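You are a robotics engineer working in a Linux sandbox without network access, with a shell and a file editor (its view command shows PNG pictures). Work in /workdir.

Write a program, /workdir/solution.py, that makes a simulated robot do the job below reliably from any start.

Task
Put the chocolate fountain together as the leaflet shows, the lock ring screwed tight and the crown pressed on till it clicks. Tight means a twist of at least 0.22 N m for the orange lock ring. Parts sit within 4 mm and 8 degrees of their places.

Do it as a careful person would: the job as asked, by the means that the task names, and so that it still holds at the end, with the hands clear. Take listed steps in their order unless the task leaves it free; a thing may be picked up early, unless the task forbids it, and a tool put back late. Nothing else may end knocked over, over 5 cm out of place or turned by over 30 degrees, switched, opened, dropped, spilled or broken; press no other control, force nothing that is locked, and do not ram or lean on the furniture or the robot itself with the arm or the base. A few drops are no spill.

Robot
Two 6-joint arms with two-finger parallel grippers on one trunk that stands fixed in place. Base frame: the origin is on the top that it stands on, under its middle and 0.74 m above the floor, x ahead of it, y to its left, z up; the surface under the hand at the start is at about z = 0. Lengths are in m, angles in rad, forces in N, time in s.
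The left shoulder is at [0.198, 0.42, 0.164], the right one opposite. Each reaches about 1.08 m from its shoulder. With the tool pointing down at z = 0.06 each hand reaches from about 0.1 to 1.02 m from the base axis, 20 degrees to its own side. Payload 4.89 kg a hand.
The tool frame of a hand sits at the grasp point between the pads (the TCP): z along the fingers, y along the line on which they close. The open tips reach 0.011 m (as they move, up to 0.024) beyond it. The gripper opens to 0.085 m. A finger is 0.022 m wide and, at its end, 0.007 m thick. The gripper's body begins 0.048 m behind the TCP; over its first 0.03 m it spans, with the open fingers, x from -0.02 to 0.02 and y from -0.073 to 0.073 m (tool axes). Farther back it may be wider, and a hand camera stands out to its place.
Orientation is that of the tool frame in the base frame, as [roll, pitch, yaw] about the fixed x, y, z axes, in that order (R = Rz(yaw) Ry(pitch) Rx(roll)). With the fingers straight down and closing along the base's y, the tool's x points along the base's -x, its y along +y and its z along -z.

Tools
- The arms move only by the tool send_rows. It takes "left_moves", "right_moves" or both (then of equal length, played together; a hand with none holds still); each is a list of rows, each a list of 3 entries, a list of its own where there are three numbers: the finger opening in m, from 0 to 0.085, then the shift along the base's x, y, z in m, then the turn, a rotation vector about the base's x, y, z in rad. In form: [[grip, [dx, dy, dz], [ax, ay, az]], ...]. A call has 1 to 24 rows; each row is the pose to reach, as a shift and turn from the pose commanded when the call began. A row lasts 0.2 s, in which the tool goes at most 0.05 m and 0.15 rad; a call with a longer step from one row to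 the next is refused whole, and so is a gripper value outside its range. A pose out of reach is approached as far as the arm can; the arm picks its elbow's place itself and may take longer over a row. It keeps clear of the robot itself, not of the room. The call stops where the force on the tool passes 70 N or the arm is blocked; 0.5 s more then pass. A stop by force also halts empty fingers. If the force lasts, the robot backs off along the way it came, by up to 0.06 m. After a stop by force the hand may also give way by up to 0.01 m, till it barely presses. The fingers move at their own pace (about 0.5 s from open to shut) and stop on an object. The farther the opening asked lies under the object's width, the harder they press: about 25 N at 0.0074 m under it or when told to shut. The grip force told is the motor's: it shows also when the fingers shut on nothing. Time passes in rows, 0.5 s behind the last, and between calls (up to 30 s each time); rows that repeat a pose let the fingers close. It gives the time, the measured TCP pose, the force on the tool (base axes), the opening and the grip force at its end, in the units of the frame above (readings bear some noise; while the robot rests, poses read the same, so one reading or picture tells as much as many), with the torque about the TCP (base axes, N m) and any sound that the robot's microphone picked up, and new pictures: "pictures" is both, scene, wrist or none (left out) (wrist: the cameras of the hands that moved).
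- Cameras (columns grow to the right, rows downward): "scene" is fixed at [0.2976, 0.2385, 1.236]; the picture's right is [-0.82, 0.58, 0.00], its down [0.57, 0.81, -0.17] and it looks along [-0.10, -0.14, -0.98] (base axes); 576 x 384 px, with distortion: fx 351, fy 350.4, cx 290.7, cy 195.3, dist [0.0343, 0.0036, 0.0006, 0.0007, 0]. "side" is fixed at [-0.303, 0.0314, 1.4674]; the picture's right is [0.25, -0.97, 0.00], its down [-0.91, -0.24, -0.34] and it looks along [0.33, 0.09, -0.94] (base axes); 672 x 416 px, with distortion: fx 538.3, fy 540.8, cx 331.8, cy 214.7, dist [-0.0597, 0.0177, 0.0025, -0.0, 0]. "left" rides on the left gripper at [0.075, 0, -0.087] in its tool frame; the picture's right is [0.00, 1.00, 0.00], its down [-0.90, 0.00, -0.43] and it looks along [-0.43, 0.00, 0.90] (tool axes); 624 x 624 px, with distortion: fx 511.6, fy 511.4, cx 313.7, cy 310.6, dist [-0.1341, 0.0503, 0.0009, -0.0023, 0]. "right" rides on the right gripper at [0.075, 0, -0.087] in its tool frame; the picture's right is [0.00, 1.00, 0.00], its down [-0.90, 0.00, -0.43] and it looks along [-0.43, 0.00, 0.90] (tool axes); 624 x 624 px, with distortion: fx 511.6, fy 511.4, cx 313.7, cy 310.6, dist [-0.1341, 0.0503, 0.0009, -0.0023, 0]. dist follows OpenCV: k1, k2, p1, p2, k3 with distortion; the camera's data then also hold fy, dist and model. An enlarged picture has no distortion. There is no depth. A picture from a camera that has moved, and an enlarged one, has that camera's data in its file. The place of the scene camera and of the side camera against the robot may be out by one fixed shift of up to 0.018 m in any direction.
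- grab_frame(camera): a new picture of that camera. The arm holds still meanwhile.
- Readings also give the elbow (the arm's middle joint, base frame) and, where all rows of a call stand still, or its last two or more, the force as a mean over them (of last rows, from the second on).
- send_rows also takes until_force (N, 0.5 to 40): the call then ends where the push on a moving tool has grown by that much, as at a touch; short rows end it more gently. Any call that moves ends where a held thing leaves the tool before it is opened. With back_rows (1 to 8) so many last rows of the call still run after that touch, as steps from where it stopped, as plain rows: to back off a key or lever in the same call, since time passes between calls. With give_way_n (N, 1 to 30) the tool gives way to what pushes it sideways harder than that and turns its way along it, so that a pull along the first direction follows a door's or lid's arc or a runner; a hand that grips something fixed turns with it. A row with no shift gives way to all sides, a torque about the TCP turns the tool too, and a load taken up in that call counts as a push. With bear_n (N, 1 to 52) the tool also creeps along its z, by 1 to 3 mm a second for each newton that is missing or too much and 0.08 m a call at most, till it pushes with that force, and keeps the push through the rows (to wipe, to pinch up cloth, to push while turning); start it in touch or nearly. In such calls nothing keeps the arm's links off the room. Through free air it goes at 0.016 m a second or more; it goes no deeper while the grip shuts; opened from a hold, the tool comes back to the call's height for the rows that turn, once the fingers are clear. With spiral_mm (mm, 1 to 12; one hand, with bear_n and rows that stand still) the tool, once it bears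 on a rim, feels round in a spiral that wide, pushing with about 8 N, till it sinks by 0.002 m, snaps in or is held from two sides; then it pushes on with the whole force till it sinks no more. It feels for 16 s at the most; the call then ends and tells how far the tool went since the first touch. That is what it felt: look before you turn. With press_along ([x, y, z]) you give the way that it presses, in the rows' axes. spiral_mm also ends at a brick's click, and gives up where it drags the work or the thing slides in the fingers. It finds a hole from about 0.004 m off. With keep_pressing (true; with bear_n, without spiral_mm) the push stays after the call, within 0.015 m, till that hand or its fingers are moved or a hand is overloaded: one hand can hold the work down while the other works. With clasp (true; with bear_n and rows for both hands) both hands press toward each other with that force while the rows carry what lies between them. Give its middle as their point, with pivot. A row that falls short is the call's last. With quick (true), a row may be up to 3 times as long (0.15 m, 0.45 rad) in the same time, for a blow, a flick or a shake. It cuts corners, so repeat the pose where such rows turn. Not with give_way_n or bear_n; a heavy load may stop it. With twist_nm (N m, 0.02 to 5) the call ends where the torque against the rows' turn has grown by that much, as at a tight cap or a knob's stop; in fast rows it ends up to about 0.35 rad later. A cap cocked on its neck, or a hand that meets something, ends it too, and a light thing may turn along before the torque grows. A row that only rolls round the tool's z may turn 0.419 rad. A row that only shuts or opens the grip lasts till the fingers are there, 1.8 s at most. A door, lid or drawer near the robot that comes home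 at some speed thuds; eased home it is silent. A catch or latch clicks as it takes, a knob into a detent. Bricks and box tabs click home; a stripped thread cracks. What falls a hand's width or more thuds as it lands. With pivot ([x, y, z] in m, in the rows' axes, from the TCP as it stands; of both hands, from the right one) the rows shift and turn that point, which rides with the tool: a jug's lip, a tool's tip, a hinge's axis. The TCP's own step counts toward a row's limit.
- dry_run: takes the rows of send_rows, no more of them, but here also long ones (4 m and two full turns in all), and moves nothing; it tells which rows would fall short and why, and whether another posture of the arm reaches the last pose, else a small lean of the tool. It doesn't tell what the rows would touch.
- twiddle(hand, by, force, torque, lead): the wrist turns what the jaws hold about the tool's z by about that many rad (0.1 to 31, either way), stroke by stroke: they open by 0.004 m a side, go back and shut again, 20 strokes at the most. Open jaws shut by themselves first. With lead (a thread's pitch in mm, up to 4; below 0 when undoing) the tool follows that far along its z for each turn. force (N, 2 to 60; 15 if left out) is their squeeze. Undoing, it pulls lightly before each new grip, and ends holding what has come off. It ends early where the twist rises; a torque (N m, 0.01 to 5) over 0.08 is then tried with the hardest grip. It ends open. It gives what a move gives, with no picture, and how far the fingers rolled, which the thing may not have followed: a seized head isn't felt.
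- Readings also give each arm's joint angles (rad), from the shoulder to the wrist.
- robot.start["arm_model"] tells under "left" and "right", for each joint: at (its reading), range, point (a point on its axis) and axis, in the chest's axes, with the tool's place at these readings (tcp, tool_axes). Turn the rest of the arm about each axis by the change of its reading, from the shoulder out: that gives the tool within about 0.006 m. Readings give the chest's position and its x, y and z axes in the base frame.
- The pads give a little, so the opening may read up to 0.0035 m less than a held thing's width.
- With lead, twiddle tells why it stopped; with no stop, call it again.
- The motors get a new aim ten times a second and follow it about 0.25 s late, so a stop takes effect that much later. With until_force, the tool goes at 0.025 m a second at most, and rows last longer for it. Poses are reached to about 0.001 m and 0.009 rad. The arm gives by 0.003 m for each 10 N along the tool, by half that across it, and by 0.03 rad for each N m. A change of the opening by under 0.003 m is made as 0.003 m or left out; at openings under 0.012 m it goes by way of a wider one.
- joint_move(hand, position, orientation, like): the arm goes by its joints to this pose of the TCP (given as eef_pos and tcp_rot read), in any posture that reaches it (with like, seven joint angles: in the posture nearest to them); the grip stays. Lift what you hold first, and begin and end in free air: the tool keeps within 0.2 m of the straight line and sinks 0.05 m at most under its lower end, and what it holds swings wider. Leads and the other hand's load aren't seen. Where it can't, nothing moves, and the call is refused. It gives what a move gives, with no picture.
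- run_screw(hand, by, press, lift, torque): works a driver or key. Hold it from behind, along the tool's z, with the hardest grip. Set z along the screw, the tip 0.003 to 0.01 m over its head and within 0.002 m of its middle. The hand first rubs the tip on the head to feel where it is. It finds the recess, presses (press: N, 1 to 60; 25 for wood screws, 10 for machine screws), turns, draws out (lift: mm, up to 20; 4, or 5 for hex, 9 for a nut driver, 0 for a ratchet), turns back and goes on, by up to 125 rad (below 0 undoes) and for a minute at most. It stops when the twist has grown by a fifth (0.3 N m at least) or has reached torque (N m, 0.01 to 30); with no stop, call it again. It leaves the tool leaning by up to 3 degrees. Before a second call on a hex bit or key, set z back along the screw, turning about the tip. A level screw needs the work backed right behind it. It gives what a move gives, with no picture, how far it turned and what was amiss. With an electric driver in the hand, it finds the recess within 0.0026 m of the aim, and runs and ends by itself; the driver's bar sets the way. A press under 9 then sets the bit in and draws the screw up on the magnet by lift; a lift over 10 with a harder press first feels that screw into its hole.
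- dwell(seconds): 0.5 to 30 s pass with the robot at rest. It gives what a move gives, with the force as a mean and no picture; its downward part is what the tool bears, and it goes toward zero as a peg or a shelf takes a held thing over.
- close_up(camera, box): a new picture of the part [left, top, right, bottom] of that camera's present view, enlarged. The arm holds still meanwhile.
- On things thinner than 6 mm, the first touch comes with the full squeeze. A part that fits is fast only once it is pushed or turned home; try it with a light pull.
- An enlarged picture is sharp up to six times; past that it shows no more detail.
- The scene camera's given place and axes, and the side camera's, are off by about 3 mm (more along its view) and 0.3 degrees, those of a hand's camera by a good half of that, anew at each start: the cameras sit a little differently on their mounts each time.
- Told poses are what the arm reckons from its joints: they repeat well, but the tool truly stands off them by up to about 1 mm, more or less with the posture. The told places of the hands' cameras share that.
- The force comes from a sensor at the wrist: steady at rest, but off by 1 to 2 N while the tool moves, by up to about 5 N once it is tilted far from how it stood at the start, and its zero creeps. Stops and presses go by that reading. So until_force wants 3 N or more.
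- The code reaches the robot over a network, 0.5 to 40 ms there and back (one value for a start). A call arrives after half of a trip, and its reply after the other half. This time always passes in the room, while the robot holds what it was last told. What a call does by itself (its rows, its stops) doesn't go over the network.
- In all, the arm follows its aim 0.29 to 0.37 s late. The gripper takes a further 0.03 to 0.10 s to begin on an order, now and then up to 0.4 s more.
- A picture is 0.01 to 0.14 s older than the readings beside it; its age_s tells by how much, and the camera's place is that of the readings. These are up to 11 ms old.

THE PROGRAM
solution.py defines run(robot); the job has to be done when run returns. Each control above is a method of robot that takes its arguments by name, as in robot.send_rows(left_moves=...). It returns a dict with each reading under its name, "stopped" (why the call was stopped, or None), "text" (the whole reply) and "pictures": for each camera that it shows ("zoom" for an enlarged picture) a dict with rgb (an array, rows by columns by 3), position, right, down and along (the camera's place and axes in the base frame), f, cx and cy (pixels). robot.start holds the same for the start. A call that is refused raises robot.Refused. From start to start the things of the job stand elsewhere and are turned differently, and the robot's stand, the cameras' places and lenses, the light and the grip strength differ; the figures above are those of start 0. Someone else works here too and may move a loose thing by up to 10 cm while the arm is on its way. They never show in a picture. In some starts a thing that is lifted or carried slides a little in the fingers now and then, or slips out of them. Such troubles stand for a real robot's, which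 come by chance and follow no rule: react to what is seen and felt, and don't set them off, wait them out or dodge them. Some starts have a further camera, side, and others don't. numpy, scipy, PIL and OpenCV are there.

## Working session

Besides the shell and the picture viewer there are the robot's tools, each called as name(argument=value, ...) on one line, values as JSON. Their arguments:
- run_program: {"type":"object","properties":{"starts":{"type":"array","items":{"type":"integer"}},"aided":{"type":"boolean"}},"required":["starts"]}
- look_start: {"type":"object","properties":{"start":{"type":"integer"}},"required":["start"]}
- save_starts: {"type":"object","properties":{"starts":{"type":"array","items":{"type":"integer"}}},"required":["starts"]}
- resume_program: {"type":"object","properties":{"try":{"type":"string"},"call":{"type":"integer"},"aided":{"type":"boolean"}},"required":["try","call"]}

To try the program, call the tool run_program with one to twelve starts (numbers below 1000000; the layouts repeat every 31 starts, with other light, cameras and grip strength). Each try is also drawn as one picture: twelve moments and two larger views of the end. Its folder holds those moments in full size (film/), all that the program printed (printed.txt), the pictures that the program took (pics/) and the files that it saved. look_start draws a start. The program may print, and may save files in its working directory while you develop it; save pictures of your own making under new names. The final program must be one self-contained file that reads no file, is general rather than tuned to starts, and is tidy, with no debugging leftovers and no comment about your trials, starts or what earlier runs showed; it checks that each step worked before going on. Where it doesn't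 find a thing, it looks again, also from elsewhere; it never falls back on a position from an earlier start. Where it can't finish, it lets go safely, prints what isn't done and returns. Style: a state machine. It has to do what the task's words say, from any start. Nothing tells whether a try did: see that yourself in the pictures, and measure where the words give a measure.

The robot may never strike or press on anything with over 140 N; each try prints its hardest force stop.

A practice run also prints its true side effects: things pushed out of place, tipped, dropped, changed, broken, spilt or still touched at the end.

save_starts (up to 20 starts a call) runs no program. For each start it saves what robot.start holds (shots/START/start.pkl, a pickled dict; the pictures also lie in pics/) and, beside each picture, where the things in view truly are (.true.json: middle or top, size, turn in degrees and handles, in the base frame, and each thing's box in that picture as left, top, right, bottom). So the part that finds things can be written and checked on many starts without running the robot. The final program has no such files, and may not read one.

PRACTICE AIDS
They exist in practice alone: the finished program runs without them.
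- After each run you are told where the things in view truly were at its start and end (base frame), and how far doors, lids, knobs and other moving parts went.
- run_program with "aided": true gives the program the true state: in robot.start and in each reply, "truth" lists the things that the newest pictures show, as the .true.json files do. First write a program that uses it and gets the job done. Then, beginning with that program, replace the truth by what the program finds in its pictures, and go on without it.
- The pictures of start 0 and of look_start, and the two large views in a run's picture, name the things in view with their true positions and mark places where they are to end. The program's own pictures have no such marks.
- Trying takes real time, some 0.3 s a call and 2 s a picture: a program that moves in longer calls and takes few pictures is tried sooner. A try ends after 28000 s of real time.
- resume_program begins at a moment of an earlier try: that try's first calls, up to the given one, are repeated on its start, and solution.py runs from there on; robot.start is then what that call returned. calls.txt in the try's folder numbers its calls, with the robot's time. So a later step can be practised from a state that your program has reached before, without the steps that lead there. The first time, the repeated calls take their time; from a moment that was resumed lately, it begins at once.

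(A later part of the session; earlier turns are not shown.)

```bash
cd /workdir && cat src/15_vision.py src/20_robot_model.py
```

```text
# ------------------------------------------------------------------------------------------------------ seeing

class Lens:
    def __init__(self, picture):
        self.focal = np.array([picture["f"], picture.get("fy", picture["f"])])
        self.centre = np.array([picture["cx"], picture["cy"]])
        self.distortion = np.array(picture.get("dist", np.zeros(5)), float)
        self.shape = picture["rgb"].shape[:2]

    def project(self, points):
        """The pixels (column, row) of points in the camera's axes."""
        x, y = np.moveaxis(np.clip(points[..., :2] / np.maximum(points[..., 2:], 1e-6), -1.3, 1.3), -1, 0)
        k1, k2, p1, p2, k3 = self.distortion
        r2 = x * x + y * y
        stretch = 1 + r2 * (k1 + r2 * (k2 + r2 * k3))
        bent = [x * stretch + 2 * p1 * x * y + p2 * (r2 + 2 * x * x), y * stretch + 2 * p2 * x * y + p1 * (r2 + 2 * y * y)]
        return np.stack(bent, axis=-1) * self.focal + self.centre

    def rays(self, pixels):
        """Directions, in the camera's axes, that these pixels look along."""
        rays = np.ones((len(pixels), 3))
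        rays[:, :2] = 0
        for _ in range(8):
            rays[:, :2] += (pixels - self.project(rays)) / self.focal
        return unit(rays)


def nearest(pixels, shape):
    """The rows and columns of the nearest pixels; beyond the picture's border, those at the border."""
    return tuple(np.clip(pixels[..., 1 - i] + 0.5, 0, shape[i] - 1).astype(int) for i in (0, 1))


def pick(image, pixels):
    return image[nearest(pixels, image.shape)]


def colour_masks(rgb):
    """Which pixels have which colour. The green table serves as the reference for the camera's tint."""
    light = np.log(cv2.GaussianBlur(rgb.astype(np.float32), (0, 0), 1.2) + 6)
    red, blue = light[..., 0] - light[..., 1], light[..., 2] - light[..., 1]
    table = (red < -0.11) & (blue < 0.02) & (blue > red - 0.02)
    level = light[..., 1] - (np.median(light[table][:, 1]) if table.sum() > 500 else 4.5)
    orange = (red > 0.55) & (blue < -0.3)
    purple = (blue > 0.3) & (red > -0.1)
    plain = ~(table | orange | purple)
    return {"table": table & (level > -1.0), "orange": orange, "purple": purple, "dark": plain & (level < -0.1),
            "steel": plain & (level > -0.45), "white": plain & (level > -0.1) & (red < 0.3) & (blue > -0.36)}


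@dataclass
class Match:
    """Where a solid was seen, and which share of its edges and of its faces looked as they should."""
    pose: Pose
    edges: float = 0.0
    colour: float = 0.0
    doubt: float = np.inf       # how far its place may be off

    @property
    def merit(self):
        return self.edges + 0.5 * self.colour


class View:
    """A picture, the pose of its camera, and the mask of those pixels that the robot does not hide."""

    WAYS = 8
    EDGE = 0.03

    def __init__(self, lens, camera, rgb, clear):
        self.lens, self.camera, self.rgb, self.clear = lens, camera, rgb, clear
        self.colours = colour_masks(rgb)
        self.light = cv2.GaussianBlur(np.log(rgb.astype(np.float32) + 20), (0, 0), 0.8)

    def project(self, points):
        return self.lens.project(self.camera.inward(points))

    def pixel_size(self, point):
        return length(point - self.camera.p) / self.lens.focal[0]

    @cached_property
    def reduced(self):
        """The same view with a third of the pixels each way."""
        rgb, hidden = (cv2.resize(image, None, fx=1 / 3, fy=1 / 3, interpolation=cv2.INTER_AREA)
                       for image in (self.rgb, 255 * (~self.clear).astype(np.uint8)))
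        (f, fy), (cx, cy) = self.lens.focal / 3, (self.lens.centre - 1) / 3
        lens = Lens({"rgb": rgb, "f": f, "fy": fy, "cx": cx, "cy": cy, "dist": self.lens.distortion})
        return View(lens, self.camera, rgb, hidden == 0)

    @cached_property
    def edge_maps(self):
        """For each way that an edge may face: near 1 close to such an edge, near 0 on plain or busy ground."""
        by_column, by_row = (cv2.Sobel(self.light, cv2.CV_32F, *order, scale=1 / 8) for order in ((1, 0), (0, 1)))
        angles = np.pi * np.arange(self.WAYS, dtype=np.float32) / self.WAYS
        slopes = np.array([length(by_column * np.cos(a) + by_row * np.sin(a)) for a in angles])
        edges = np.clip((slopes - 1.6 * np.roll(slopes, self.WAYS // 2, axis=0) - 0.01) / (1.5 * self.EDGE), 0, 1)
        spread = np.array([cv2.dilate(edge, np.ones((3, 3))) for edge in edges])
        return (spread - 0.6 * np.roll(spread, self.WAYS // 2, axis=0)) * self.clear

    def _outline(self, solid, pose, spacing):
        """Edge points, some pixels apart, and the ways across them in the picture."""
        count = np.clip(0.126 / (spacing * self.pixel_size(pose.p)), 16, 480 / spacing)
        points, tangents = solid.outline(pose.inward(self.camera.p), count)
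        points = pose.outward(points)
        along = unit(self.project(points + 0.2 * MM * tangents @ pose.R.T) - self.project(points))
        return points, along[:, ::-1] * [-1, 1]

    def search(self, solid, colour, pose, shifts):
        """The best match of the solid at this pose, moved by one of the shifts."""
        points, across = self._outline(solid, pose, 10)
        ways = np.round(np.arctan2(across[:, 1], across[:, 0]) * self.WAYS / np.pi).astype(int) % self.WAYS
        pixels = self.project(points + shifts[:, None])
        rows, columns = nearest(pixels, self.clear.shape)
        edges = self._share(self.edge_maps[ways, rows, columns], self.clear[rows, columns])
        best = np.argsort(-edges)[:12]
        colours = self._colour_contrast(solid, colour, pose, points, shifts[best])
        choice = np.argmax(edges[best] + 0.5 * colours)
        return Match(pose.shifted(shifts[best[choice]]), edges[best[choice]], colours[choice])

    @staticmethod
    def _share(good, shown):
        """The good share of what shows. It counts for less where little shows."""
        return (good * shown).sum(axis=-1) / np.maximum(shown.sum(axis=-1), 0.35 * shown.shape[-1] + 1)

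    def _colour_contrast(self, solid, colour, pose, outline, shifts):
        """The share of the solid's faces that has the colour, less the share of its surroundings that has it."""
        faces = self.project(pose.outward(solid.surface(pose.inward(self.camera.p))) + shifts[:, None])
        hull = cv2.convexHull(self.project(outline).astype(np.float32))[:, 0]
        hull = np.vstack([hull, hull[:1]])
        gone = np.r_[0, np.cumsum(length(np.diff(hull, axis=0)))]
        rim = np.column_stack([np.interp(np.arange(40) * gone[-1] / 40, gone, side) for side in hull.T])
        rim += 6 * unit(np.roll(rim, -1, axis=0) - np.roll(rim, 1, axis=0))[:, ::-1] * [1, -1]
        around = rim + (self.project(pose.p + shifts) - self.project(pose.p))[:, None]
        inside, outside = (self._share(pick(self.colours[colour], pixels), pick(self.clear, pixels))
                           for pixels in (faces, around))
        return inside - outside

    def _edge_offsets(self, pixels, across, reach):
        """How far the nearest clear edge lies from each pixel, and how clear it is (0 to 1)."""
        steps = np.arange(-reach - 1, reach + 1.1, 0.5)
        lines = (pixels[:, None] + steps[:, None] * across[:, None]).astype(np.float32)
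        light = cv2.remap(self.light, lines, None, cv2.INTER_LINEAR, borderMode=cv2.BORDER_REPLICATE)
        slope = length(light[:, 2:] - light[:, :-2])
        before, here, after = slope[:, :-2], slope[:, 1:-1], slope[:, 2:]
        merit = np.sqrt(here) * ((here >= before) & (here > after)) * np.exp(-(steps[2:-2] / reach) ** 2)
        best = np.arange(len(pixels)), merit.argmax(axis=1)
        vertex = 0.25 * (after - before)[best] / np.maximum((2 * here - before - after)[best], 1e-6)
        strength = np.clip(here[best] / self.EDGE - 0.6, 0, 1) * (merit[best] > 0)
        return steps[2:-2][best[1]] + np.clip(vertex, -0.25, 0.25), strength

    def fit(self, solid, colour, pose, shifts, turns=(), pivot=0.0):
        """Lay the solid's outline on the picture's edges.

        The solid is free to move along the shifts, and to turn by the turns about the point of its axis at the
        height pivot. The length of each of these vectors tells how much is to be expected.
        """
        shifts, turns = np.reshape(shifts, (-1, 3)), np.reshape(turns, (-1, 3))
        gone = np.zeros(len(shifts) + len(turns))
        for reach in (5, 4, 3, 2, 2, 2):
            points, across = self._outline(solid, pose, 4)
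            pixels = self.project(points)
            shown = pick(self.clear, pixels)
            if shown.sum() < 20:
                return Match(pose)
            offsets, strength = self._edge_offsets(pixels, across, reach)
            hinge = pose.outward(pivot * UP)
            motions = [shift + 0 * points for shift in shifts] + [np.cross(axis, points - hinge) for axis in turns]
            effects = np.stack([dot(self.project(points + 0.01 * m) - pixels, across) * 100 for m in motions], axis=1)
            step = 0 * gone
            for _ in range(4):
                misses = offsets - effects @ step
                weights = 0.3 * shown * strength / (1 + (misses / (0.3 * reach)) ** 2)
                firmness = effects.T @ (weights[:, None] * effects) + np.eye(len(gone))
                step = np.linalg.solve(firmness, effects.T @ (weights * offsets) - gone)
            gone += step
            spin = turn(step[len(shifts):] @ turns)
            pose = Pose(hinge + spin @ (pose.p - hinge) + step[:len(shifts)] @ shifts, spin @ pose.R)
        spread = shifts.T @ np.linalg.inv(firmness)[:len(shifts), :len(shifts)] @ shifts
        return Match(pose, self._share(strength * (np.abs(misses) < 1), shown),
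                     self._colour_contrast(solid, colour, pose, points, np.zeros((1, 3)))[0], np.sqrt(np.trace(spread)))

    def scan(self, part, rest, cells):
        """Matches, the best first, of a part that rests on one of the table's cells as it does at the origin."""
        mark = rest.outward(0.8 * part.solid.height * UP)
        reach = int(0.7 * min(part.solid.radius, 0.03) / self.pixel_size(cells.mean(axis=0) + mark)) + 5
        coloured = cv2.blur((self.colours[part.colour] & self.clear).astype(np.float32), (2 * reach + 1,) * 2) > 0.1
        cells = cells[pick(coloured & self.clear, self.project(cells + mark))]
        tiles = np.round(cells / 0.06)
        matches = []
        for tile in np.unique(tiles, axis=0):
            inside = cells[np.all(tiles == tile, axis=1)]
            middle = inside.mean(axis=0)
            shifts = (inside[:, None] - middle + square(0.005, 0.0025)).reshape(-1, 3)
            matches.append(self.search(part.solid, part.colour, rest.shifted(middle), shifts))
        return sorted(matches, key=lambda match: -match.merit)

    def scan_lying(self, part, cells):
        """Matches, the best first, of a slender part that lies on one of the table's cells."""
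        solid, coloured = part.solid, self.colours[part.colour] & self.clear
        middles = cells + 0.8 * solid.radius * UP
        middles = middles[pick(coloured, self.project(middles))]
        streaks = []
        for heading in circle(72)[:36] if len(middles) else ():
            line = middles[:, None] + np.linspace(-0.42, 0.42, 7)[:, None] * solid.height * heading
            on, left, right = (pick(coloured, self.project(line + side * np.cross(UP, heading))).mean(axis=1)
                               for side in (0, solid.radius + 0.008, -solid.radius - 0.008))
            merits = on - np.maximum(left, right)
            streaks.append((merits.max(), flat(middles[merits.argmax()]), heading))
        streaks.sort(key=lambda streak: -streak[0])
        matches = [self.search(solid, part.colour, solid.lying(way).shifted(middle), square(0.024, 0.002))
                   for merit, middle, heading in streaks[:8] if merit > 0.5 for way in (heading, -heading)]
        return sorted(matches, key=lambda match: -match.merit)

    def locate(self, solid, colour, poses, shifts, turns=(), pivot=0.0, reach=0.012):
        """Search round the poses along the first two of the shifts, then fit the best match."""
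        coarse = self.reduced if self.pixel_size(poses[0].p) < 0.8 * MM else self
        steps = square(reach, 1.3 * coarse.pixel_size(poses[0].p))[:, :2] @ unit(np.array(shifts[:2]))
        match = max((coarse.search(solid, colour, pose, steps) for pose in poses), key=lambda match: match.merit)
        for view in (coarse, self):
            match = view.fit(solid, colour, match.pose, shifts, turns, pivot)
        return match

    def locate_resting(self, part, pose):
        """A loose part, which stands or lies at about this pose."""
        if pose.lean > 1:
            heading = unit(flat(pose.axis))
            middle = flat(pose.outward(0.45 * part.solid.height * UP))
            poses = [part.solid.lying(turn(angle * UP) @ heading).shifted(middle) for angle in np.arange(-3, 4) * 0.025]
            return self.locate(part.solid, part.colour, poses, np.diag([3, 3, 0.3]) * MM, [0.03 * UP])
        poses = [Pose(flat(pose.p) + floor * UP) for floor in part.floors]
        return self.locate(part.solid, part.colour, poses, np.diag([3, 3, 0.2]) * MM,
                           0.005 * np.eye(3)[:2] if part.solid.slender else ())


# ------------------------------------------------------------------------------------------ the robot's shape

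SHOULDER_HEIGHT, UPPER_ARM, FOREARM, WRIST_SIDE, WRIST_LINK, HAND_LENGTH = 0.164, 0.425, 0.392, 0.134, 0.1, 0.2422
JOINT_MARGIN = 0.06
FULL_OPENING = 0.085
PAD_HALF_WIDTH = 0.011
GAZE = 0.22                 # the middle of what the fingers leave free of a picture lies this far from the tool's z

# The outline (x, z) of the hand's underside between the fingers, in the tool frame.
UNDERSIDE = np.array([(-0.055, -0.082), (-0.02, -0.078), (-0.02, -0.048), (0.02, -0.048), (0.02, -0.078), (0.098, -0.078)])

# Capsules (start, end, radius) of the camera mast between the arms.
MAST = [((0.0, 0.0, 0.0), (0.0, 0.0, 0.04), 0.05), ((-0.13, 0.0, 0.08), (0.05, 0.0, 0.09), 0.035),
        ((0.0, 0.0, 0.09), (-0.22, 0.0, 1.0), 0.025)]


def fingertip(opening):
    """How far the fingertips reach beyond the TCP: the fingers swing on links 57 mm long."""
    return 0.011 + 0.94 * (np.sqrt(0.05715 ** 2 - (opening / 2 - 0.0049) ** 2) - 0.043)


def hand_spheres(opening):
    """Spheres (x, y, z, radius) that cover the hand, in the tool frame."""
    half, tip = opening / 2, fingertip(opening)
    spheres = [(0, 0, z, 0.04) for z in (-0.125, -0.16, -0.2)]
    spheres += [(0.081, 0, -0.098, 0.024), (0.05, 0, -0.112, 0.015), (-0.04, 0, -0.1, 0.026), (0, 0, -0.072, 0.024)]
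    for side in (-1, 1):
        spheres += [(0, side * 0.03, -0.072, 0.024), (0, side * 0.055, -0.068, 0.022),
                    (0, side * (half / 2 + 0.037), -0.046, 0.02), (0, side * (half + 0.02), tip - 0.046, 0.018),
                    (0, side * (half + 0.006), tip - 0.022, 0.014), (0.006, side * (half + 0.003), tip - 0.005, 0.007),
                    (-0.006, side * (half + 0.003), tip - 0.005, 0.007)]
    return np.array(spheres)


def finger_blocks(opening):
    """The corners of convex blocks that cover the fingers, in the tool frame."""
    half, tip = opening / 2, fingertip(opening)
    sections = [(0.012, [(half - 0.001, tip + 0.001), (half + 0.009, tip + 0.001), (half - 0.001, -0.06),
                         (half + 0.02, -0.06)]),
                (0.014, [(half + 0.004, tip - 0.012), (half + 0.016, tip - 0.012), (half + 0.02, tip - 0.04),
                         (half + 0.004, tip - 0.04)]),
                (0.02, [(half, tip - 0.04), (half + 0.028, tip - 0.036), (half / 2 + 0.058, -0.046), (0.075, -0.07),
                        (0.004, -0.06)])]
    return [np.array([(x, side * y, z) for y, z in section for x in (-depth, depth)])
            for depth, section in sections for side in (-1, 1)]


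class Kinematics:
    """One six-joint arm in its working posture: elbow up, wrist outward. The two arms mirror each other."""

    def __init__(self, model):
        self.foot = flat(model["point"][0])
        self.mirror = -np.sign(self.foot[1])
        self.limits = self.six(model["range"])

    @staticmethod
    def six(values):
        """The robot tells of seven joints, of which the third is fixed."""
        return np.delete(np.array(values, float), 2, axis=0)

    def _heading(self, q1):
        ahead = np.stack([np.cos(q1), self.mirror * np.sin(q1), 0 * q1], axis=-1)
        return ahead, self.mirror * np.cross(UP, ahead)

    def solve(self, places, axes):
        """Joint angles (n, 6) for tool poses; a row is NaN where its pose is out of reach."""
        tool_x, tool_z = axes[..., 0], axes[..., 2]
        wrist = places - HAND_LENGTH * tool_z - self.foot
        with np.errstate(invalid="ignore"):
            q1 = (np.arctan2(self.mirror * wrist[:, 1], wrist[:, 0])
                  - np.arcsin((WRIST_SIDE / length(wrist[:, :2]))))
            ahead, side = self._heading(q1)
            dip = np.arctan2(-dot(tool_z, ahead), -tool_z[..., 2])
            link = np.cos(dip)[:, None] * ahead - np.sin(dip)[:, None] * UP
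            out = dot(wrist, ahead) - WRIST_LINK * np.cos(dip)
            high = wrist[:, 2] - SHOULDER_HEIGHT + WRIST_LINK * np.sin(dip)
            q3 = np.arccos((out ** 2 + high ** 2 - UPPER_ARM ** 2 - FOREARM ** 2) / (2 * UPPER_ARM * FOREARM))
            q2 = np.arctan2(out, high) - np.arctan2(FOREARM * np.sin(q3), UPPER_ARM + FOREARM * np.cos(q3))
            q5 = np.arccos(dot(tool_z, side))
            q6 = np.arctan2(-self.mirror * dot(tool_x, np.cross(tool_z, link)), -dot(tool_x, link))
        q = np.stack([q1, q2, q3, q2 + q3 - dip, q5, q6], axis=1)
        usable = np.all((q > self.limits[:, 0] + JOINT_MARGIN) & (q < self.limits[:, 1] - JOINT_MARGIN), axis=1)
        usable &= (length(wrist[:, :2]) > WRIST_SIDE + 0.012) & (q3 > 0.25) & (np.abs(q5 - np.pi / 2) < 1.25)
        q[~usable] = np.nan
        return q

    def solve_poses(self, poses):
        return self.solve(np.array([pose.p for pose in poses]), np.array([pose.R for pose in poses]))

    def forward(self, q):
        """Tool places, tool axes and the links' capsules (starts, ends, radii) for joint angles (n, 6).

        The capsules are: foot, base, shoulder, upper arm, forearm, elbow and the two wrist links.
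        """
        q1, q2, q3, q4, q5, q6 = (q[:, [i]] for i in range(6))
        ahead, side = self._heading(q1[:, 0])
        foot = self.foot + 0 * ahead
        shoulder = foot + SHOULDER_HEIGHT * UP
        elbow = shoulder + UPPER_ARM * (np.sin(q2) * ahead + np.cos(q2) * UP)
        wrist = elbow + FOREARM * (np.sin(q2 + q3) * ahead + np.cos(q2 + q3) * UP)
        dip = q2 + q3 - q4
        link = np.cos(dip) * ahead - np.sin(dip) * UP
        tool_z = np.cos(q5) * side - np.sin(q5) * (np.sin(dip) * ahead + np.cos(dip) * UP)
        tool_x = -np.cos(q6) * link - self.mirror * np.sin(q6) * np.cross(tool_z, link)
        knee = wrist + WRIST_SIDE * side
        places = knee + WRIST_LINK * link + HAND_LENGTH * tool_z
        capsules = [(foot, foot + 0.02 * UP, 0.075), (foot + 0.06 * UP, foot + 0.184 * UP, 0.06),
                    (shoulder + 0.038 * side, shoulder + 0.158 * side, 0.06),
                    (shoulder + 0.138 * side, elbow + 0.138 * side, 0.05),
                    (elbow + 0.007 * side, wrist + 0.007 * side, 0.038),
                    (elbow + 0.02 * side, elbow + 0.155 * side, 0.06),
                    (wrist - 0.013 * side, wrist + 0.127 * side, 0.04),
                    (knee - 0.01 * link, knee + 0.11 * link, 0.04)]
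        starts, ends, radii = zip(*capsules)
        axes = np.stack([tool_x, np.cross(tool_z, tool_x), tool_z], axis=2)
        return places, axes, (np.stack(starts, axis=1), np.stack(ends, axis=1), np.array(radii))


def capsules_of(rows):
    """Capsules in the form that Kinematics.forward gives, from rows of (start, end, radius)."""
    starts, ends, radii = map(np.array, zip(*rows))
    return starts[None], ends[None], radii


def beads(capsules, which, count):
    """Spheres strung along some of the capsules: centres (n, spheres, 3) and radii."""
    starts, ends, radii = capsules
    share = np.linspace(0, 1, count)[None, None, :, None]
    centres = starts[:, which, None] * (1 - share) + ends[:, which, None] * share
    return centres.reshape(len(starts), -1, 3), np.repeat(radii[which], count)


def gaps_to_capsules(centres, radii, capsules, which=slice(None)):
    """The least gap (n,) between spheres and capsules."""
    starts, ends, thickness = capsules
    distance = segment_distance(centres, starts[:, which], ends[:, which])
    return (distance - radii[:, None] - thickness[which]).min(axis=(1, 2))


def screened(eye, points, centres, radii):
    """Does one of the spheres lie between the eye and each of the points?"""
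    along = unit(points - eye) @ (centres - eye).T
    near = dot(centres - eye, centres - eye) - along ** 2 < radii ** 2
    return np.any(near & (along > 0) & (along < length(points - eye)[:, None]), axis=1)
```

```bash
cd /workdir && cat src/30_room.py src/40_arm.py
```

```text
# --------------------------------------------------------------------------------------- the room and paths

LEAFLET_WIDTH, LEAFLET_DEPTH, LEAFLET_HEIGHT = 0.42, 0.193, 0.265
CLUTTER_HEIGHT = 0.16       # nothing loose on the table is taller


@dataclass
class Room:
    """What an arm has to keep clear of, apart from itself."""
    capsules: tuple             # the mast and the other arm
    posts: np.ndarray           # upright cylinders on the table: x, y, radius, height
    leaflet: Pose               # the middle of its lower edge, x pointing away from the robot; or None
    bounds: np.ndarray          # the least and the greatest x and y

    def gaps(self, centres, radii):
        """The least gap (n,) between spheres and the things on the table or the walls."""
        gap = np.minimum(centres[..., :2] - self.bounds[0], self.bounds[1] - centres[..., :2]).min(axis=-1)
        if len(self.posts):
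            beside = length(centres[..., None, :2] - self.posts[:, :2]) - self.posts[:, 2]
            above = centres[..., None, 2] - self.posts[:, 3]
            outside = np.hypot(np.maximum(beside, 0), np.maximum(above, 0))
            gap = np.minimum(gap, (outside + np.minimum(np.maximum(beside, above), 0)).min(axis=-1))
        if self.leaflet is not None:
            x, y, z = np.moveaxis(self.leaflet.inward(centres), -1, 0)
            face = (z * LEAFLET_DEPTH - x * LEAFLET_HEIGHT) / np.hypot(LEAFLET_DEPTH, LEAFLET_HEIGHT)
            sides = [face, -x, x - LEAFLET_DEPTH, z - LEAFLET_HEIGHT, np.abs(y) - LEAFLET_WIDTH / 2 - 0.01]
            gap = np.minimum(gap, np.max(sides, axis=0))
        return (gap - radii).min(axis=1)


class Planner:
    """Tells how much room one arm has in given postures, and finds paths between them."""

    def __init__(self, kinematics, room, hand_room, opening, load=None):
        """The hand's room lacks those things that the hand is meant to work on."""
        self.kinematics, self.room, self.hand_room = kinematics, room, hand_room
        self.hand = hand_spheres(opening)
        self.load = np.zeros((0, 4)) if load is None else load

    def clearance(self, q):
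        """The room to spare (n,) beyond the needed margins; below zero, a posture is not allowed."""
        spare = np.full(len(q), -1.0)
        valid = np.flatnonzero(~np.isnan(q[:, 0]))
        for first in range(0, len(valid), 400):
            rows = valid[first:first + 400]
            spare[rows] = self._clearance(q[rows])
        return spare

    def _clearance(self, q):
        places, axes, own = self.kinematics.forward(q)
        hand, load = ((places[:, None] + np.einsum("nij,kj->nki", axes, spheres[:, :3]), spheres[:, 3])
                      for spheres in (self.hand, self.load))
        wrist = beads(own, [6, 7], 5)
        links = beads(own, [2, 3, 4, 5], 7)
        gaps = [gaps_to_capsules(*hand, own, slice(0, 5)) - 0.026,
                gaps_to_capsules(*wrist, own, slice(0, 4)) - 0.045,
                (hand[0][..., 2] - hand[1])[:, hand[1] > 0.015].min(axis=1) - 0.008,
                (wrist[0][..., 2] - wrist[1]).min(axis=1) - 0.045]
        for spheres, room, to_robot, to_things in ((hand, self.hand_room, 0.035, 0.005), (wrist, self.room, 0.045, 0.02),
                                                   (links, self.room, 0.045, 0.015)):
            gaps += [gaps_to_capsules(*spheres, room.capsules) - to_robot, room.gaps(*spheres) - to_things]
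        if len(self.load):
            gaps += [gaps_to_capsules(*load, own, slice(0, 5)) - 0.008,
                     gaps_to_capsules(*load, self.room.capsules) - 0.008, self.hand_room.gaps(*load) - 0.004]
        return np.min(gaps, axis=0)

    def clearance_of(self, poses):
        return self.clearance(self.kinematics.solve_poses(poses))

    def _upright_leg(self, q, height):
        """The postures on the way straight up from q to a height."""
        places, axes, _ = self.kinematics.forward(q[None])
        rise = height - places[0, 2]
        if rise < 0.005:
            return q[None]
        steps = np.linspace(0, rise, int(rise / 0.012) + 2)[1:, None]
        leg = self.kinematics.solve(places + steps * UP, np.repeat(axes, len(steps), axis=0))
        return np.unwrap(np.vstack([q, leg]), axis=0)

    @staticmethod
    def _swing(a, b):
        weight = np.array([1.0, 1.0, 1.0, 0.6, 0.6, 0.3])
        return np.linspace(a, b, int(np.max(np.abs(b - a) * weight) / 0.025) + 2)

    def _lowest(self, q):
        places, axes, _ = self.kinematics.forward(q)
        spheres = np.vstack([self.hand, self.load])
        return (places[:, None, 2] + axes[:, 2] @ spheres[:, :3].T - spheres[:, 3]).min(axis=1)

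    def route(self, start, goal):
        """Postures (n, 6) that lead up from start, across and down to goal; or None."""
        ends = np.array([start, goal])
        near_ends = np.minimum(self.clearance(ends) - 0.003, 0.0)
        top = self.kinematics.forward(ends)[0][:, 2].max()
        legs = []
        for height in [top] + [h for h in (0.16, 0.22, 0.28, 0.34, 0.4, 0.46, 0.52) if h > top + 0.02]:
            up, down = self._upright_leg(start, height), self._upright_leg(goal, height)
            if self.clearance(up).min() >= near_ends[0] and self.clearance(down).min() >= near_ends[1]:
                legs.append((up, down))
        legs.append((start[None], goal[None]))
        for wanted in (0.02, 0.0):
            for up, down in legs:
                across = self._swing(up[-1], down[-1])
                if self._passable(across, wanted):
                    return np.vstack([up, across, down[::-1]])
        for via in self._detours(start, goal):
            for up, down in legs[::-2]:
                first, second = self._swing(up[-1], via), self._swing(via, down[-1])
                if self._passable(first, 0.0) and self._passable(second, 0.0):
                    return np.vstack([up, first, second, down[::-1]])
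        return None

    def _passable(self, q, wanted):
        """Is there the wanted room all along? Close to its ends a swing may be as tight and low as they are."""
        places = self.kinematics.forward(q)[0]
        gone = np.stack([length(places - places[end]) + 0.1 * np.abs(q - q[end]).max(axis=1) for end in (0, -1)])
        lowest = self._lowest(q)
        if np.any(lowest < np.minimum(CLUTTER_HEIGHT + 0.015, (lowest[[0, -1], None] - 0.03 + 0.5 * gone).min(axis=0))):
            return False
        spare = self.clearance(q)
        return np.all(spare >= np.minimum(wanted, (spare[[0, -1], None] - 0.004 + 0.1 * gone).min(axis=0)))

    def _detours(self, start, goal):
        """Free postures to pass through, those that lengthen the way least first."""
        spread = np.array([0.7, 0.4, 0.4, 0.5, 0.4, 0.8])
        q = (start + goal) / 2 + spread * np.random.default_rng(0).normal(size=(500, 6))
        q = self.kinematics.solve(*self.kinematics.forward(q)[:2])
        q = q[self.clearance(q) > 0.02]
        return q[np.argsort(length(q - start) + length(q - goal))][:40]


# ------------------------------------------------------------------------------------------------------ an arm

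class Setback(Exception):
    """A step did not go as meant."""


@dataclass
class Hold:
    """A part between the fingers, with its pose in the tool frame."""
    part: Part
    pose: Pose

    def spheres(self):
        """Spheres (x, y, z, radius) that cover the part, in the tool frame."""
        solid = self.part.solid
        if solid.slender:
            radius = solid.radius
            centres = np.linspace(radius, solid.height - radius, 9)[:, None] * UP
        else:
            radius = solid.height / 2
            centres = (solid.radius - 0.7 * radius) * circle(16) + radius * UP
        return np.column_stack([self.pose.outward(centres), np.full(len(centres), radius)])

    def tool_for(self, foot, yaw):
        """The tool pose, with this heading, that holds the part upright with its foot at a point."""
        tool = self.pose.relate(Pose(np.zeros(3)))
        return Pose(foot, turn((yaw - np.arctan2(-tool.R[0, 1], tool.R[1, 1])) * UP)).carry(tool)

    def shortfall(self):
        """How far above its seat a tier has to be let go, lest the hand meet the top of the column."""
        if self.part.mouth < COLUMN.seat + COLUMN.solid.height - MM:
            return 0.0
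        outline = np.concatenate(np.linspace(UNDERSIDE[:-1], UNDERSIDE[1:], 30))
        points = self.pose.inward(np.insert(outline, 1, 0.0, axis=1))
        lowest = points[length(points[:, :2]) < 0.016, 2].min(initial=1.0)
        return max(self.part.mouth + 3 * MM - lowest - self.part.seat, 0.0)


def camera_of(picture):
    axes = np.stack([picture["right"], picture["down"], picture["along"]], axis=1)
    return Pose(np.array(picture["position"], float), Rotation.from_matrix(axes).as_matrix())


class Arm:
    """One arm with its fingers and its camera."""

    ROW_SHIFT, ROW_TURN, ROW_TIME, ROWS = 0.043, 0.125, 0.2, 24
    COARSE = 4                  # masks are worked out for every so many pixels

    def __init__(self, robot, name):
        self.robot, self.name = robot, name
        self.reply = robot.start
        self.kinematics = Kinematics(robot.start["arm_model"][name])
        self.grip = FULL_OPENING
        self.hold = None
        self.sounds = ""
        picture = robot.start["pictures"][name]
        self.lens = Lens(picture)
        self.mount = self.pose.relate(camera_of(picture))
        self.calibrated = False
        rows, columns = np.mgrid[tuple(slice(self.COARSE / 2 - 0.5, size, self.COARSE) for size in self.lens.shape)]
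        self.rays = self.lens.rays(np.column_stack([columns.ravel(), rows.ravel()])).reshape(*rows.shape, 3)

    def read(self, what):
        return np.array(self.reply[f"{self.name}_{what}"], float)

    @property
    def pose(self):
        return Pose(self.read("eef_pos"), Rotation.from_euler("xyz", self.read("tcp_rot")).as_matrix())

    @property
    def joints(self):
        return Kinematics.six(self.read("joint angles"))

    @property
    def opening(self):
        return float(np.clip(self.read("grip_width"), 0, FULL_OPENING))

    @property
    def yaw(self):
        across = self.pose.R[:, 1]
        return np.arctan2(-across[0], across[1])

    @property
    def held_pose(self):
        return self.pose.carry(self.hold.pose)

    def way_to(self, pose):
        """How far the joint that turns most has to turn to reach the pose."""
        return np.abs(self.kinematics.solve_poses([pose]) - self.joints).max()

    def handiest(self, poses, costs):
        """The poses of finite cost, the cheap and near ones first."""
        costs = costs + 0.06 * np.nan_to_num(np.abs(self.kinematics.solve_poses(poses) - self.joints)).sum(axis=1)
        return [poses[i] for i in np.argsort(costs) if costs[i] < np.inf]

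    def send(self, rows, **options):
        """Send rows of (shift, turn). Tells why the call was stopped, if it was."""
        moves = [[self.grip, np.round(shift, 5).tolist(), np.round(spin, 5).tolist()] for shift, spin in rows]
        self.reply = self.robot.send_rows(**{f"{self.name}_moves": moves}, **options)
        self.sounds += str(self.reply.get("heard") or "")
        return self.reply["stopped"]

    def stand(self, rows, **options):
        return self.send([(np.zeros(3), np.zeros(3))] * rows, **options)

        self.grip = float(np.clip(opening, 0, FULL_OPENING))
        self.stand(2)

    def follow(self, poses, pace=1.0, **options):
        """Go through the poses in turn, starting and ending gently. Tells why it was stopped, if it was."""
        poses = [self.pose] + poses
        places = np.array([pose.p for pose in poses])
        axes = Rotation.from_matrix([pose.R for pose in poses])
        legs = np.maximum(length(np.diff(places, axis=0)) / self.ROW_SHIFT,
                          (axes[1:] * axes[:-1].inv()).magnitude() / self.ROW_TURN)
        gone = np.r_[0, np.cumsum(legs / pace + 1e-6)]
        ends = np.linspace(0, gone[-1], int(gone[-1] / (self.ROWS - 4)) + 2)
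        for begin, end in zip(ends, ends[1:]):
            count = int(end - begin) + (3 if end - begin > 0.5 else 1)
            speeds = np.minimum(np.minimum(np.arange(1, count + 1), np.arange(count, 0, -1)), 2)
            marks = np.minimum(begin + (end - begin) * np.cumsum(speeds) / speeds.sum(), end)
            start = self.pose
            shifts = np.column_stack([np.interp(marks, gone, places[:, i]) for i in range(3)]) - start.p
            spins = (Slerp(gone, axes)(marks) * Rotation.from_matrix(start.R).inv()).as_rotvec()
            stopped = self.send(zip(shifts, spins), **options)
            if stopped:
                return stopped
            if length(self.pose.p - start.p - shifts[-1]) > 0.008 or length(
                    rotvec_of(turn(spins[-1]) @ start.R @ self.pose.R.T)) > 0.05:
                raise Setback(f"the {self.name} arm fell short of its aim")
        return None

    def move(self, poses, pace=1.0):
        """Follow poses through free air."""
        stopped = self.follow(poses, pace)
        if stopped:
            raise Setback(f"the {self.name} arm was stopped: {stopped}")

    def feel(self, pose, speed, force):
        """Go slowly to a pose, or till a touch. Tells whether there was one."""
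        stopped = self.follow([pose], speed * self.ROW_TIME / self.ROW_SHIFT, until_force=force)
        if stopped and "as was asked" not in stopped:
            raise Setback(f"the {self.name} arm was stopped: {stopped}")
        return bool(stopped)

    def unshaded(self):
        """The mask of those pixels that neither the fingers nor what they hold can hide."""
        shade = np.zeros(self.lens.shape, np.uint8)
        for corners in finger_blocks(self.opening):
            pixels = self.lens.project(self.mount.inward(corners))
            cv2.fillConvexPoly(shade, cv2.convexHull(np.round(pixels).astype(np.int32)), 1)
        shade[[0, -1]] = shade[:, [0, -1]] = 1
        return cv2.dilate(shade, np.ones((7, 7))) == 0

    def enlarged(self, coarse_mask):
        """A mask over the camera's rays as one over its pixels, with a margin."""
        mask = cv2.dilate(coarse_mask.reshape(self.rays.shape[:2]).astype(np.uint8), np.ones((3, 3)))
        return cv2.resize(mask, self.lens.shape[::-1], interpolation=cv2.INTER_NEAREST) > 0

    def past_load(self):
        """The mask of those pixels that look past, or through the bore of, the part in the hand."""
        if self.hold is None:
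            return np.ones(self.lens.shape, bool)
        camera = self.hold.pose.relate(self.mount)
        far = camera.outward(0.4 * self.rays.reshape(-1, 3))
        pieces = [self.hold.part.solid.blocks(camera.p, piece) for piece in np.array_split(far, 12)]
        return ~self.enlarged(np.concatenate(pieces))

    def view(self, clear):
        """The picture of the last reply."""
        return View(self.lens, self.pose.carry(self.mount), self.reply["pictures"][self.name]["rgb"], clear)

    def gazing(self, point, distance, yaw, slant):
        """The tool pose from which the camera looks at a point, slanting forward from the vertical."""
        axes = tool_axes(yaw, slant - GAZE)
        return Pose(point - distance * tool_axes(yaw, slant)[:, 2] - axes @ self.mount.p, axes)
```

```bash
cd /workdir && cat src/50_table.py src/55_search.py
```

```text
# ------------------------------------------------------------------------------------- what is on the table

SIGHT = 0.76                # up to this distance a hand's camera tells the parts apart


class TableMap:
    """Which cells of the table top the cameras have seen, which from near enough, and which of them were bare."""

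    CELL = 0.01

    def __init__(self):
        x, y = np.meshgrid(np.arange(-0.15, 1.0, self.CELL), np.arange(-1.0, 1.1, self.CELL), indexing="ij")
        self.points = np.stack([x, y, 0 * x], axis=-1)
        self.work_area = (1.0 * ((x > 0) & (x < 0.62) & (y > -0.55) & (y < 0.72))
                          + 0.25 * ((x > -0.08) & (x < 0.8) & (y > -0.65) & (y < 0.85)))
        self.seen = np.zeros(x.shape, bool)
        self.searched = np.zeros(x.shape, bool)
        self.bare = np.zeros(x.shape, bool)

    def note(self, view):
        pixels = view.project(self.points)
        self.seen |= pick(view.clear, pixels)
        self.bare |= pick(view.clear & view.colours["table"], pixels)
        well_inside = cv2.erode(view.clear.astype(np.uint8), np.ones((31, 31))) > 0
        self.searched |= pick(well_inside, pixels) & (length(self.points - view.camera.p) < SIGHT)

    def at(self, layer, points):
        return pick(layer.T, (points[..., :2] - self.points[0, 0, :2]) / self.CELL)

    def solid_patches(self):
        """The middles of the patches of bare table that are too big to be specks."""
        return self.points[cv2.erode(self.bare.astype(np.uint8), np.ones((5, 5))) > 0]

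    def find_leaflet(self):
        """The pose of the leaflet's lower edge: a long, straight border with bare table before and beside it."""
        along = np.linspace(-0.48, 0.48, 15) * LEAFLET_WIDTH
        covered = [(x, y, 0) for x in (0.012, 0.05, 0.12) for y in along]
        free = [(x, y, 0) for x in (-0.012, -0.03) for y in along]
        free += [(x, side * (LEAFLET_WIDTH / 2 + 0.02), 0) for x in np.linspace(-0.01, 0.04, 8) for side in (-1, 1)]
        taken = self.seen & ~self.bare
        places = self.points[taken & (self.points[..., 0] > 0.3) & (np.abs(self.points[..., 1]) < 0.6)]
        best, leaflet = 0.55, None
        for yaw in np.radians(np.arange(-36, 37, 3)) if len(places) else ():
            axes = turn(yaw * UP)
            merit = (self.at(taken, places[:, None] + covered @ axes.T).mean(axis=1)
                     * self.at(self.bare, places[:, None] + free @ axes.T).mean(axis=1))
            if merit.max() > best:
                best, leaflet = merit.max(), Pose(places[merit.argmax()], axes)
        return leaflet


class Workplace:
    """Both arms and what is known of the things round them."""

    BERTH_HEADINGS = (-50, -35, -20, -5, 10, 30, 50)

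    def __init__(self, robot):
        self.robot = robot
        self.arms = [Arm(robot, "left"), Arm(robot, "right")]
        self.table = TableMap()
        self.leaflet = None
        self.places = {}            # the poses of the loose parts and of the base
        self.fitted = [BASE]
        self.berths = {}
        reached = np.vstack([self.spheres_of(arm, arm.joints)[0] for arm in self.arms])[:, :2]
        self.bounds = np.array([[-1.0, reached[:, 1].min() - 0.12], reached.max(axis=0) + 0.06])
        self.bounds = np.array([np.minimum(self.bounds[0], [-1.0, -0.72]), np.maximum(self.bounds[1], [0.72, 0.65])])

    def other(self, arm):
        return self.arms[1 - self.arms.index(arm)]

    @staticmethod
    def spheres_of(arm, joints):
        """Centres and radii of spheres that cover an arm's links and its hand."""
        places, axes, capsules = arm.kinematics.forward(joints[None])
        centres, radii = beads(capsules, list(range(8)), 7)
        hand = hand_spheres(arm.opening)
        return np.vstack([centres[0], places + hand[:, :3] @ axes[0].T]), np.r_[radii, hand[:, 3]]

    def screens(self, arm, joints):
        """Spheres that can block the view of an arm in this posture: its links, the other arm and the mast."""
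        mast = beads(capsules_of(MAST), [0, 1, 2], 24)
        own = beads(arm.kinematics.forward(joints[None])[2], list(range(5)), 9)
        centres, radii = self.spheres_of(self.other(arm), self.other(arm).joints)
        return np.vstack([mast[0][0], own[0][0], centres]), np.r_[mast[1], own[1], radii]

    def posts(self, without=()):
        """Upright cylinders (x, y, radius, height) that cover the fountain and the loose parts."""
        posts = []
        for part, pose in self.places.items():
            if part in without:
                continue
            if pose.lean > 0.3:
                spots = pose.outward(np.linspace(0, part.solid.height, 8)[:, None] * UP)
                posts += [(x, y, part.solid.radius, z + part.solid.radius) for x, y, z in spots]
            else:
                posts += [(*pose.p[:2], radius, height + (piece.seat if part is BASE else pose.p[2]))
                          for piece in (self.fitted if part is BASE else [part]) for radius, height in piece.solid.steps]
        return np.array(posts)

    def planner(self, arm, without=(), hold=None, opening=None, other_parked=False):
        """A planner for the arm as it is, or with another load or opening, or with the other arm parked."""
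        other = self.other(arm)
        places, axes, links = other.kinematics.forward((self.berths[other] if other_parked else other.joints)[None])
        hand = hand_spheres(other.opening)
        if other.hold is not None:
            hand = np.vstack([hand, other.hold.spheres()])
        balls = (places + hand[:, :3] @ axes[0].T)[None]
        pieces = zip(capsules_of(MAST), links, (balls, balls, hand[:, 3]))
        capsules = tuple(np.concatenate(piece, axis=-1 if piece[0].ndim == 1 else 1) for piece in pieces)
        hold = hold or arm.hold
        rooms = [Room(capsules, self.posts(left_out), self.leaflet, self.bounds) for left_out in ((), without)]
        return Planner(arm.kinematics, *rooms, arm.opening if opening is None else opening, hold and hold.spheres())

    def path(self, arm, goal):
        """Tool poses that lead the arm to the goal, or None."""
        joints = arm.kinematics.solve_poses([goal])[0]
        route = None if np.isnan(joints[0]) else self.planner(arm).route(arm.joints, joints)
        if route is None:
            return None
        places, axes, _ = arm.kinematics.forward(route)
        return [Pose(*pose) for pose in zip(places[1:-1], axes[1:-1])] + [goal]

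    def travel(self, arm, goals):
        """Take the arm to the first of the goals that there is a way to, and tell which that is."""
        for goal in goals:
            path = self.path(arm, goal)
            if path:
                arm.move(path)
                return goal
        raise Setback(f"the {arm.name} arm finds no way")

    def choose_berths(self):
        """For each arm a posture that it can reach and that keeps it high and turned outward, out of the way."""
        for arm in self.arms:
            planner = self.planner(arm)
            postures = np.array([[heading, -0.15, 1.55, 1.4, np.pi / 2, 0.0] for heading in np.radians(self.BERTH_HEADINGS)])
            reachable = (joints for joints in postures[planner.clearance(postures) > 0.005]
                         if planner.route(arm.joints, joints) is not None)
            self.berths[arm] = next(reachable, arm.joints)

    def park(self, arm):
        if np.abs(self.berths[arm] - arm.joints).max() > 0.05:
            places, axes, _ = arm.kinematics.forward(self.berths[arm][None])
            self.travel(arm, [Pose(places[0], axes[0])])

    def look(self, arm):
        """A new view from the arm's camera. The part in its hand counts as hiding what is behind it."""
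        arm.stand(1, pictures="wrist")
        camera = arm.pose.carry(arm.mount)
        robot_parts = screened(camera.p, camera.outward(arm.rays.reshape(-1, 3)), *self.screens(arm, arm.joints))
        view = arm.view(arm.unshaded() & arm.past_load() & ~arm.enlarged(robot_parts))
        self.table.note(view)
        return view

    def visible_shares(self, arm, poses, points, weights, margin=1):
        """Which share of the weighted points the camera would see from each tool pose; 0 if it can't go there."""
        joints = arm.kinematics.solve_poses(poses)
        clear = cv2.erode((arm.unshaded() & arm.past_load()).astype(np.uint8), np.ones((margin, margin))) > 0
        shares = np.zeros(len(poses))
        for i in np.flatnonzero(self.planner(arm).clearance(joints) > 0.005):
            camera = poses[i].carry(arm.mount)
            shown = np.flatnonzero(pick(clear, arm.lens.project(camera.inward(points))) & (length(points - camera.p) < SIGHT))
            shares[i] = weights[shown][~screened(camera.p, points[shown], *self.screens(arm, joints[i]))].sum()
        return shares / weights.sum()

    def overlook(self, wanted):
        """Take a view from high up that shows as much as can be of the wanted cells of the table."""
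        points, weights = (layer[::3, ::3][wanted[::3, ::3] > 0] for layer in (self.table.points, wanted))
        offers = []
        for arm in self.arms:
            poses = [arm.gazing(np.array([x, y, 0.0]), 0.56, yaw, slant)
                     for x in (0.1, 0.25, 0.4, 0.55) for y in np.arange(-0.5, 0.7, 0.165)
                     for yaw in np.arange(8) * np.pi / 4 for slant in (0.0, 0.35)]
            shares = self.visible_shares(arm, poses, points, weights, 33)
            offers += [(share / (1 + 0.08 * arm.way_to(pose)), arm, pose) for share, pose in zip(shares, poses) if share > 0]
        return self.look_from_best(offers)

    def look_from_best(self, offers):
        """Take a view from the best of the offered (merit, arm, tool pose) that there is a way to."""
        for _, arm, pose in sorted(offers, key=lambda offer: -offer[0])[:12]:
            path = self.path(arm, pose)
            if path:
                arm.move(path)
                return self.look(arm)
        raise Setback("no camera gets to where it is needed")

    def update_bounds(self):
        """Walls may stand right behind the table's edges; to the right there is some more room."""
        patches = self.table.solid_patches()[:, :2]
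        if len(patches):
            self.bounds[0, 1] = min(self.bounds[0, 1], patches[:, 1].min() - 0.15)
            self.bounds[1] = np.maximum(self.bounds[1], patches.max(axis=0) + 0.03)


# ------------------------------------------------------------------------------------------- finding the parts

FOUND = 0.85                # the least merit of a match that is taken for real from close by


class Search:
    """Looks over the table with both hands' cameras for the parts whose places are not known."""

    LIKELY, SURE = 0.7, 1.12
    VIEWS = 10

    def __init__(self, shop):
        self.shop = shop
        self.offers = []        # (part, match) for what the views have shown so far
        self.ruled_out = []

    @property
    def missing(self):
        shop = self.shop
        return [part for part in LEAFLET_ORDER if part not in shop.places and part not in shop.fitted[1:]]

    def run(self, interest, views):
        """Take at least so many views of the interesting cells, and go on till nothing is missing."""
        table = self.shop.table
        table.searched[:] = False
        for count in range(1, self.VIEWS + 1):
            view = self.shop.overlook(interest * np.where(table.searched, 0.02, 1.0))
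            self.shop.update_bounds()
            self.collect(view)
            if count >= views:
                self.shop.leaflet = self.shop.leaflet or table.find_leaflet()
                self.settle()
                if not self.missing:
                    return
        raise Setback("can't find the " + ", ".join(part.name for part in self.missing))

    def collect(self, view):
        table = self.shop.table
        cells = table.points[(length(table.points - view.camera.p) < SIGHT) & (table.work_area > 0)]
        for part in self.missing:
            matches = [match for floor in part.floors for match in view.scan(part, Pose(floor * UP), cells)[:3]]
            if part.solid.slender:
                matches += view.scan_lying(part, cells)[:2]
            self.offers += [(part, view.locate_resting(part, match.pose)) for match in matches]

    def settle(self):
        """Take the best offers first. A doubtful one is checked from close by."""
        places = self.shop.places
        self.offers.sort(key=lambda offer: -offer[1].merit)
        while self.offers and self.offers[0][1].merit > self.LIKELY:
            part, match = self.offers.pop(0)
            middle = middle_of(part, match.pose)
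            taken = any(length(flat(middle - middle_of(other, pose))) < other.solid.radius + 0.5 * part.solid.radius
                        for other, pose in places.items())
            if part in places or taken or any(part is p and length(middle - m) < 0.008 for p, m in self.ruled_out):
                continue
            if match.merit < self.SURE:
                match = self.check(part, match.pose)
            if match.merit > FOUND:
                places[part] = match.pose
            else:
                self.ruled_out.append((part, middle))

    def check(self, part, pose):
        """Match a part anew in a slanting view from close by."""
        middle = middle_of(part, pose)
        points = middle + (part.solid.radius + 0.01) * circle(8)
        offers = []
        for arm in self.shop.arms:
            poses = [arm.gazing(middle, distance, yaw, slant) for yaw in np.arange(12) * np.pi / 6
                     for distance, slant in ((0.33, 0.45), (0.36, 0.25), (0.44, 0.4))]
            poses = [tool for tool in poses if tool.p[2] > CLUTTER_HEIGHT + 0.04]
            shares = self.shop.visible_shares(arm, poses, points, np.ones(len(points)))
            offers += [(share - length(tool.p - middle) - 0.05 * arm.way_to(tool), arm, tool)
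                       for share, tool in zip(shares, poses) if share > 0.5]
        return self.shop.look_from_best(offers).locate_resting(part, pose)


def middle_of(part, pose):
    return pose.outward(0.45 * part.solid.height * UP)
```

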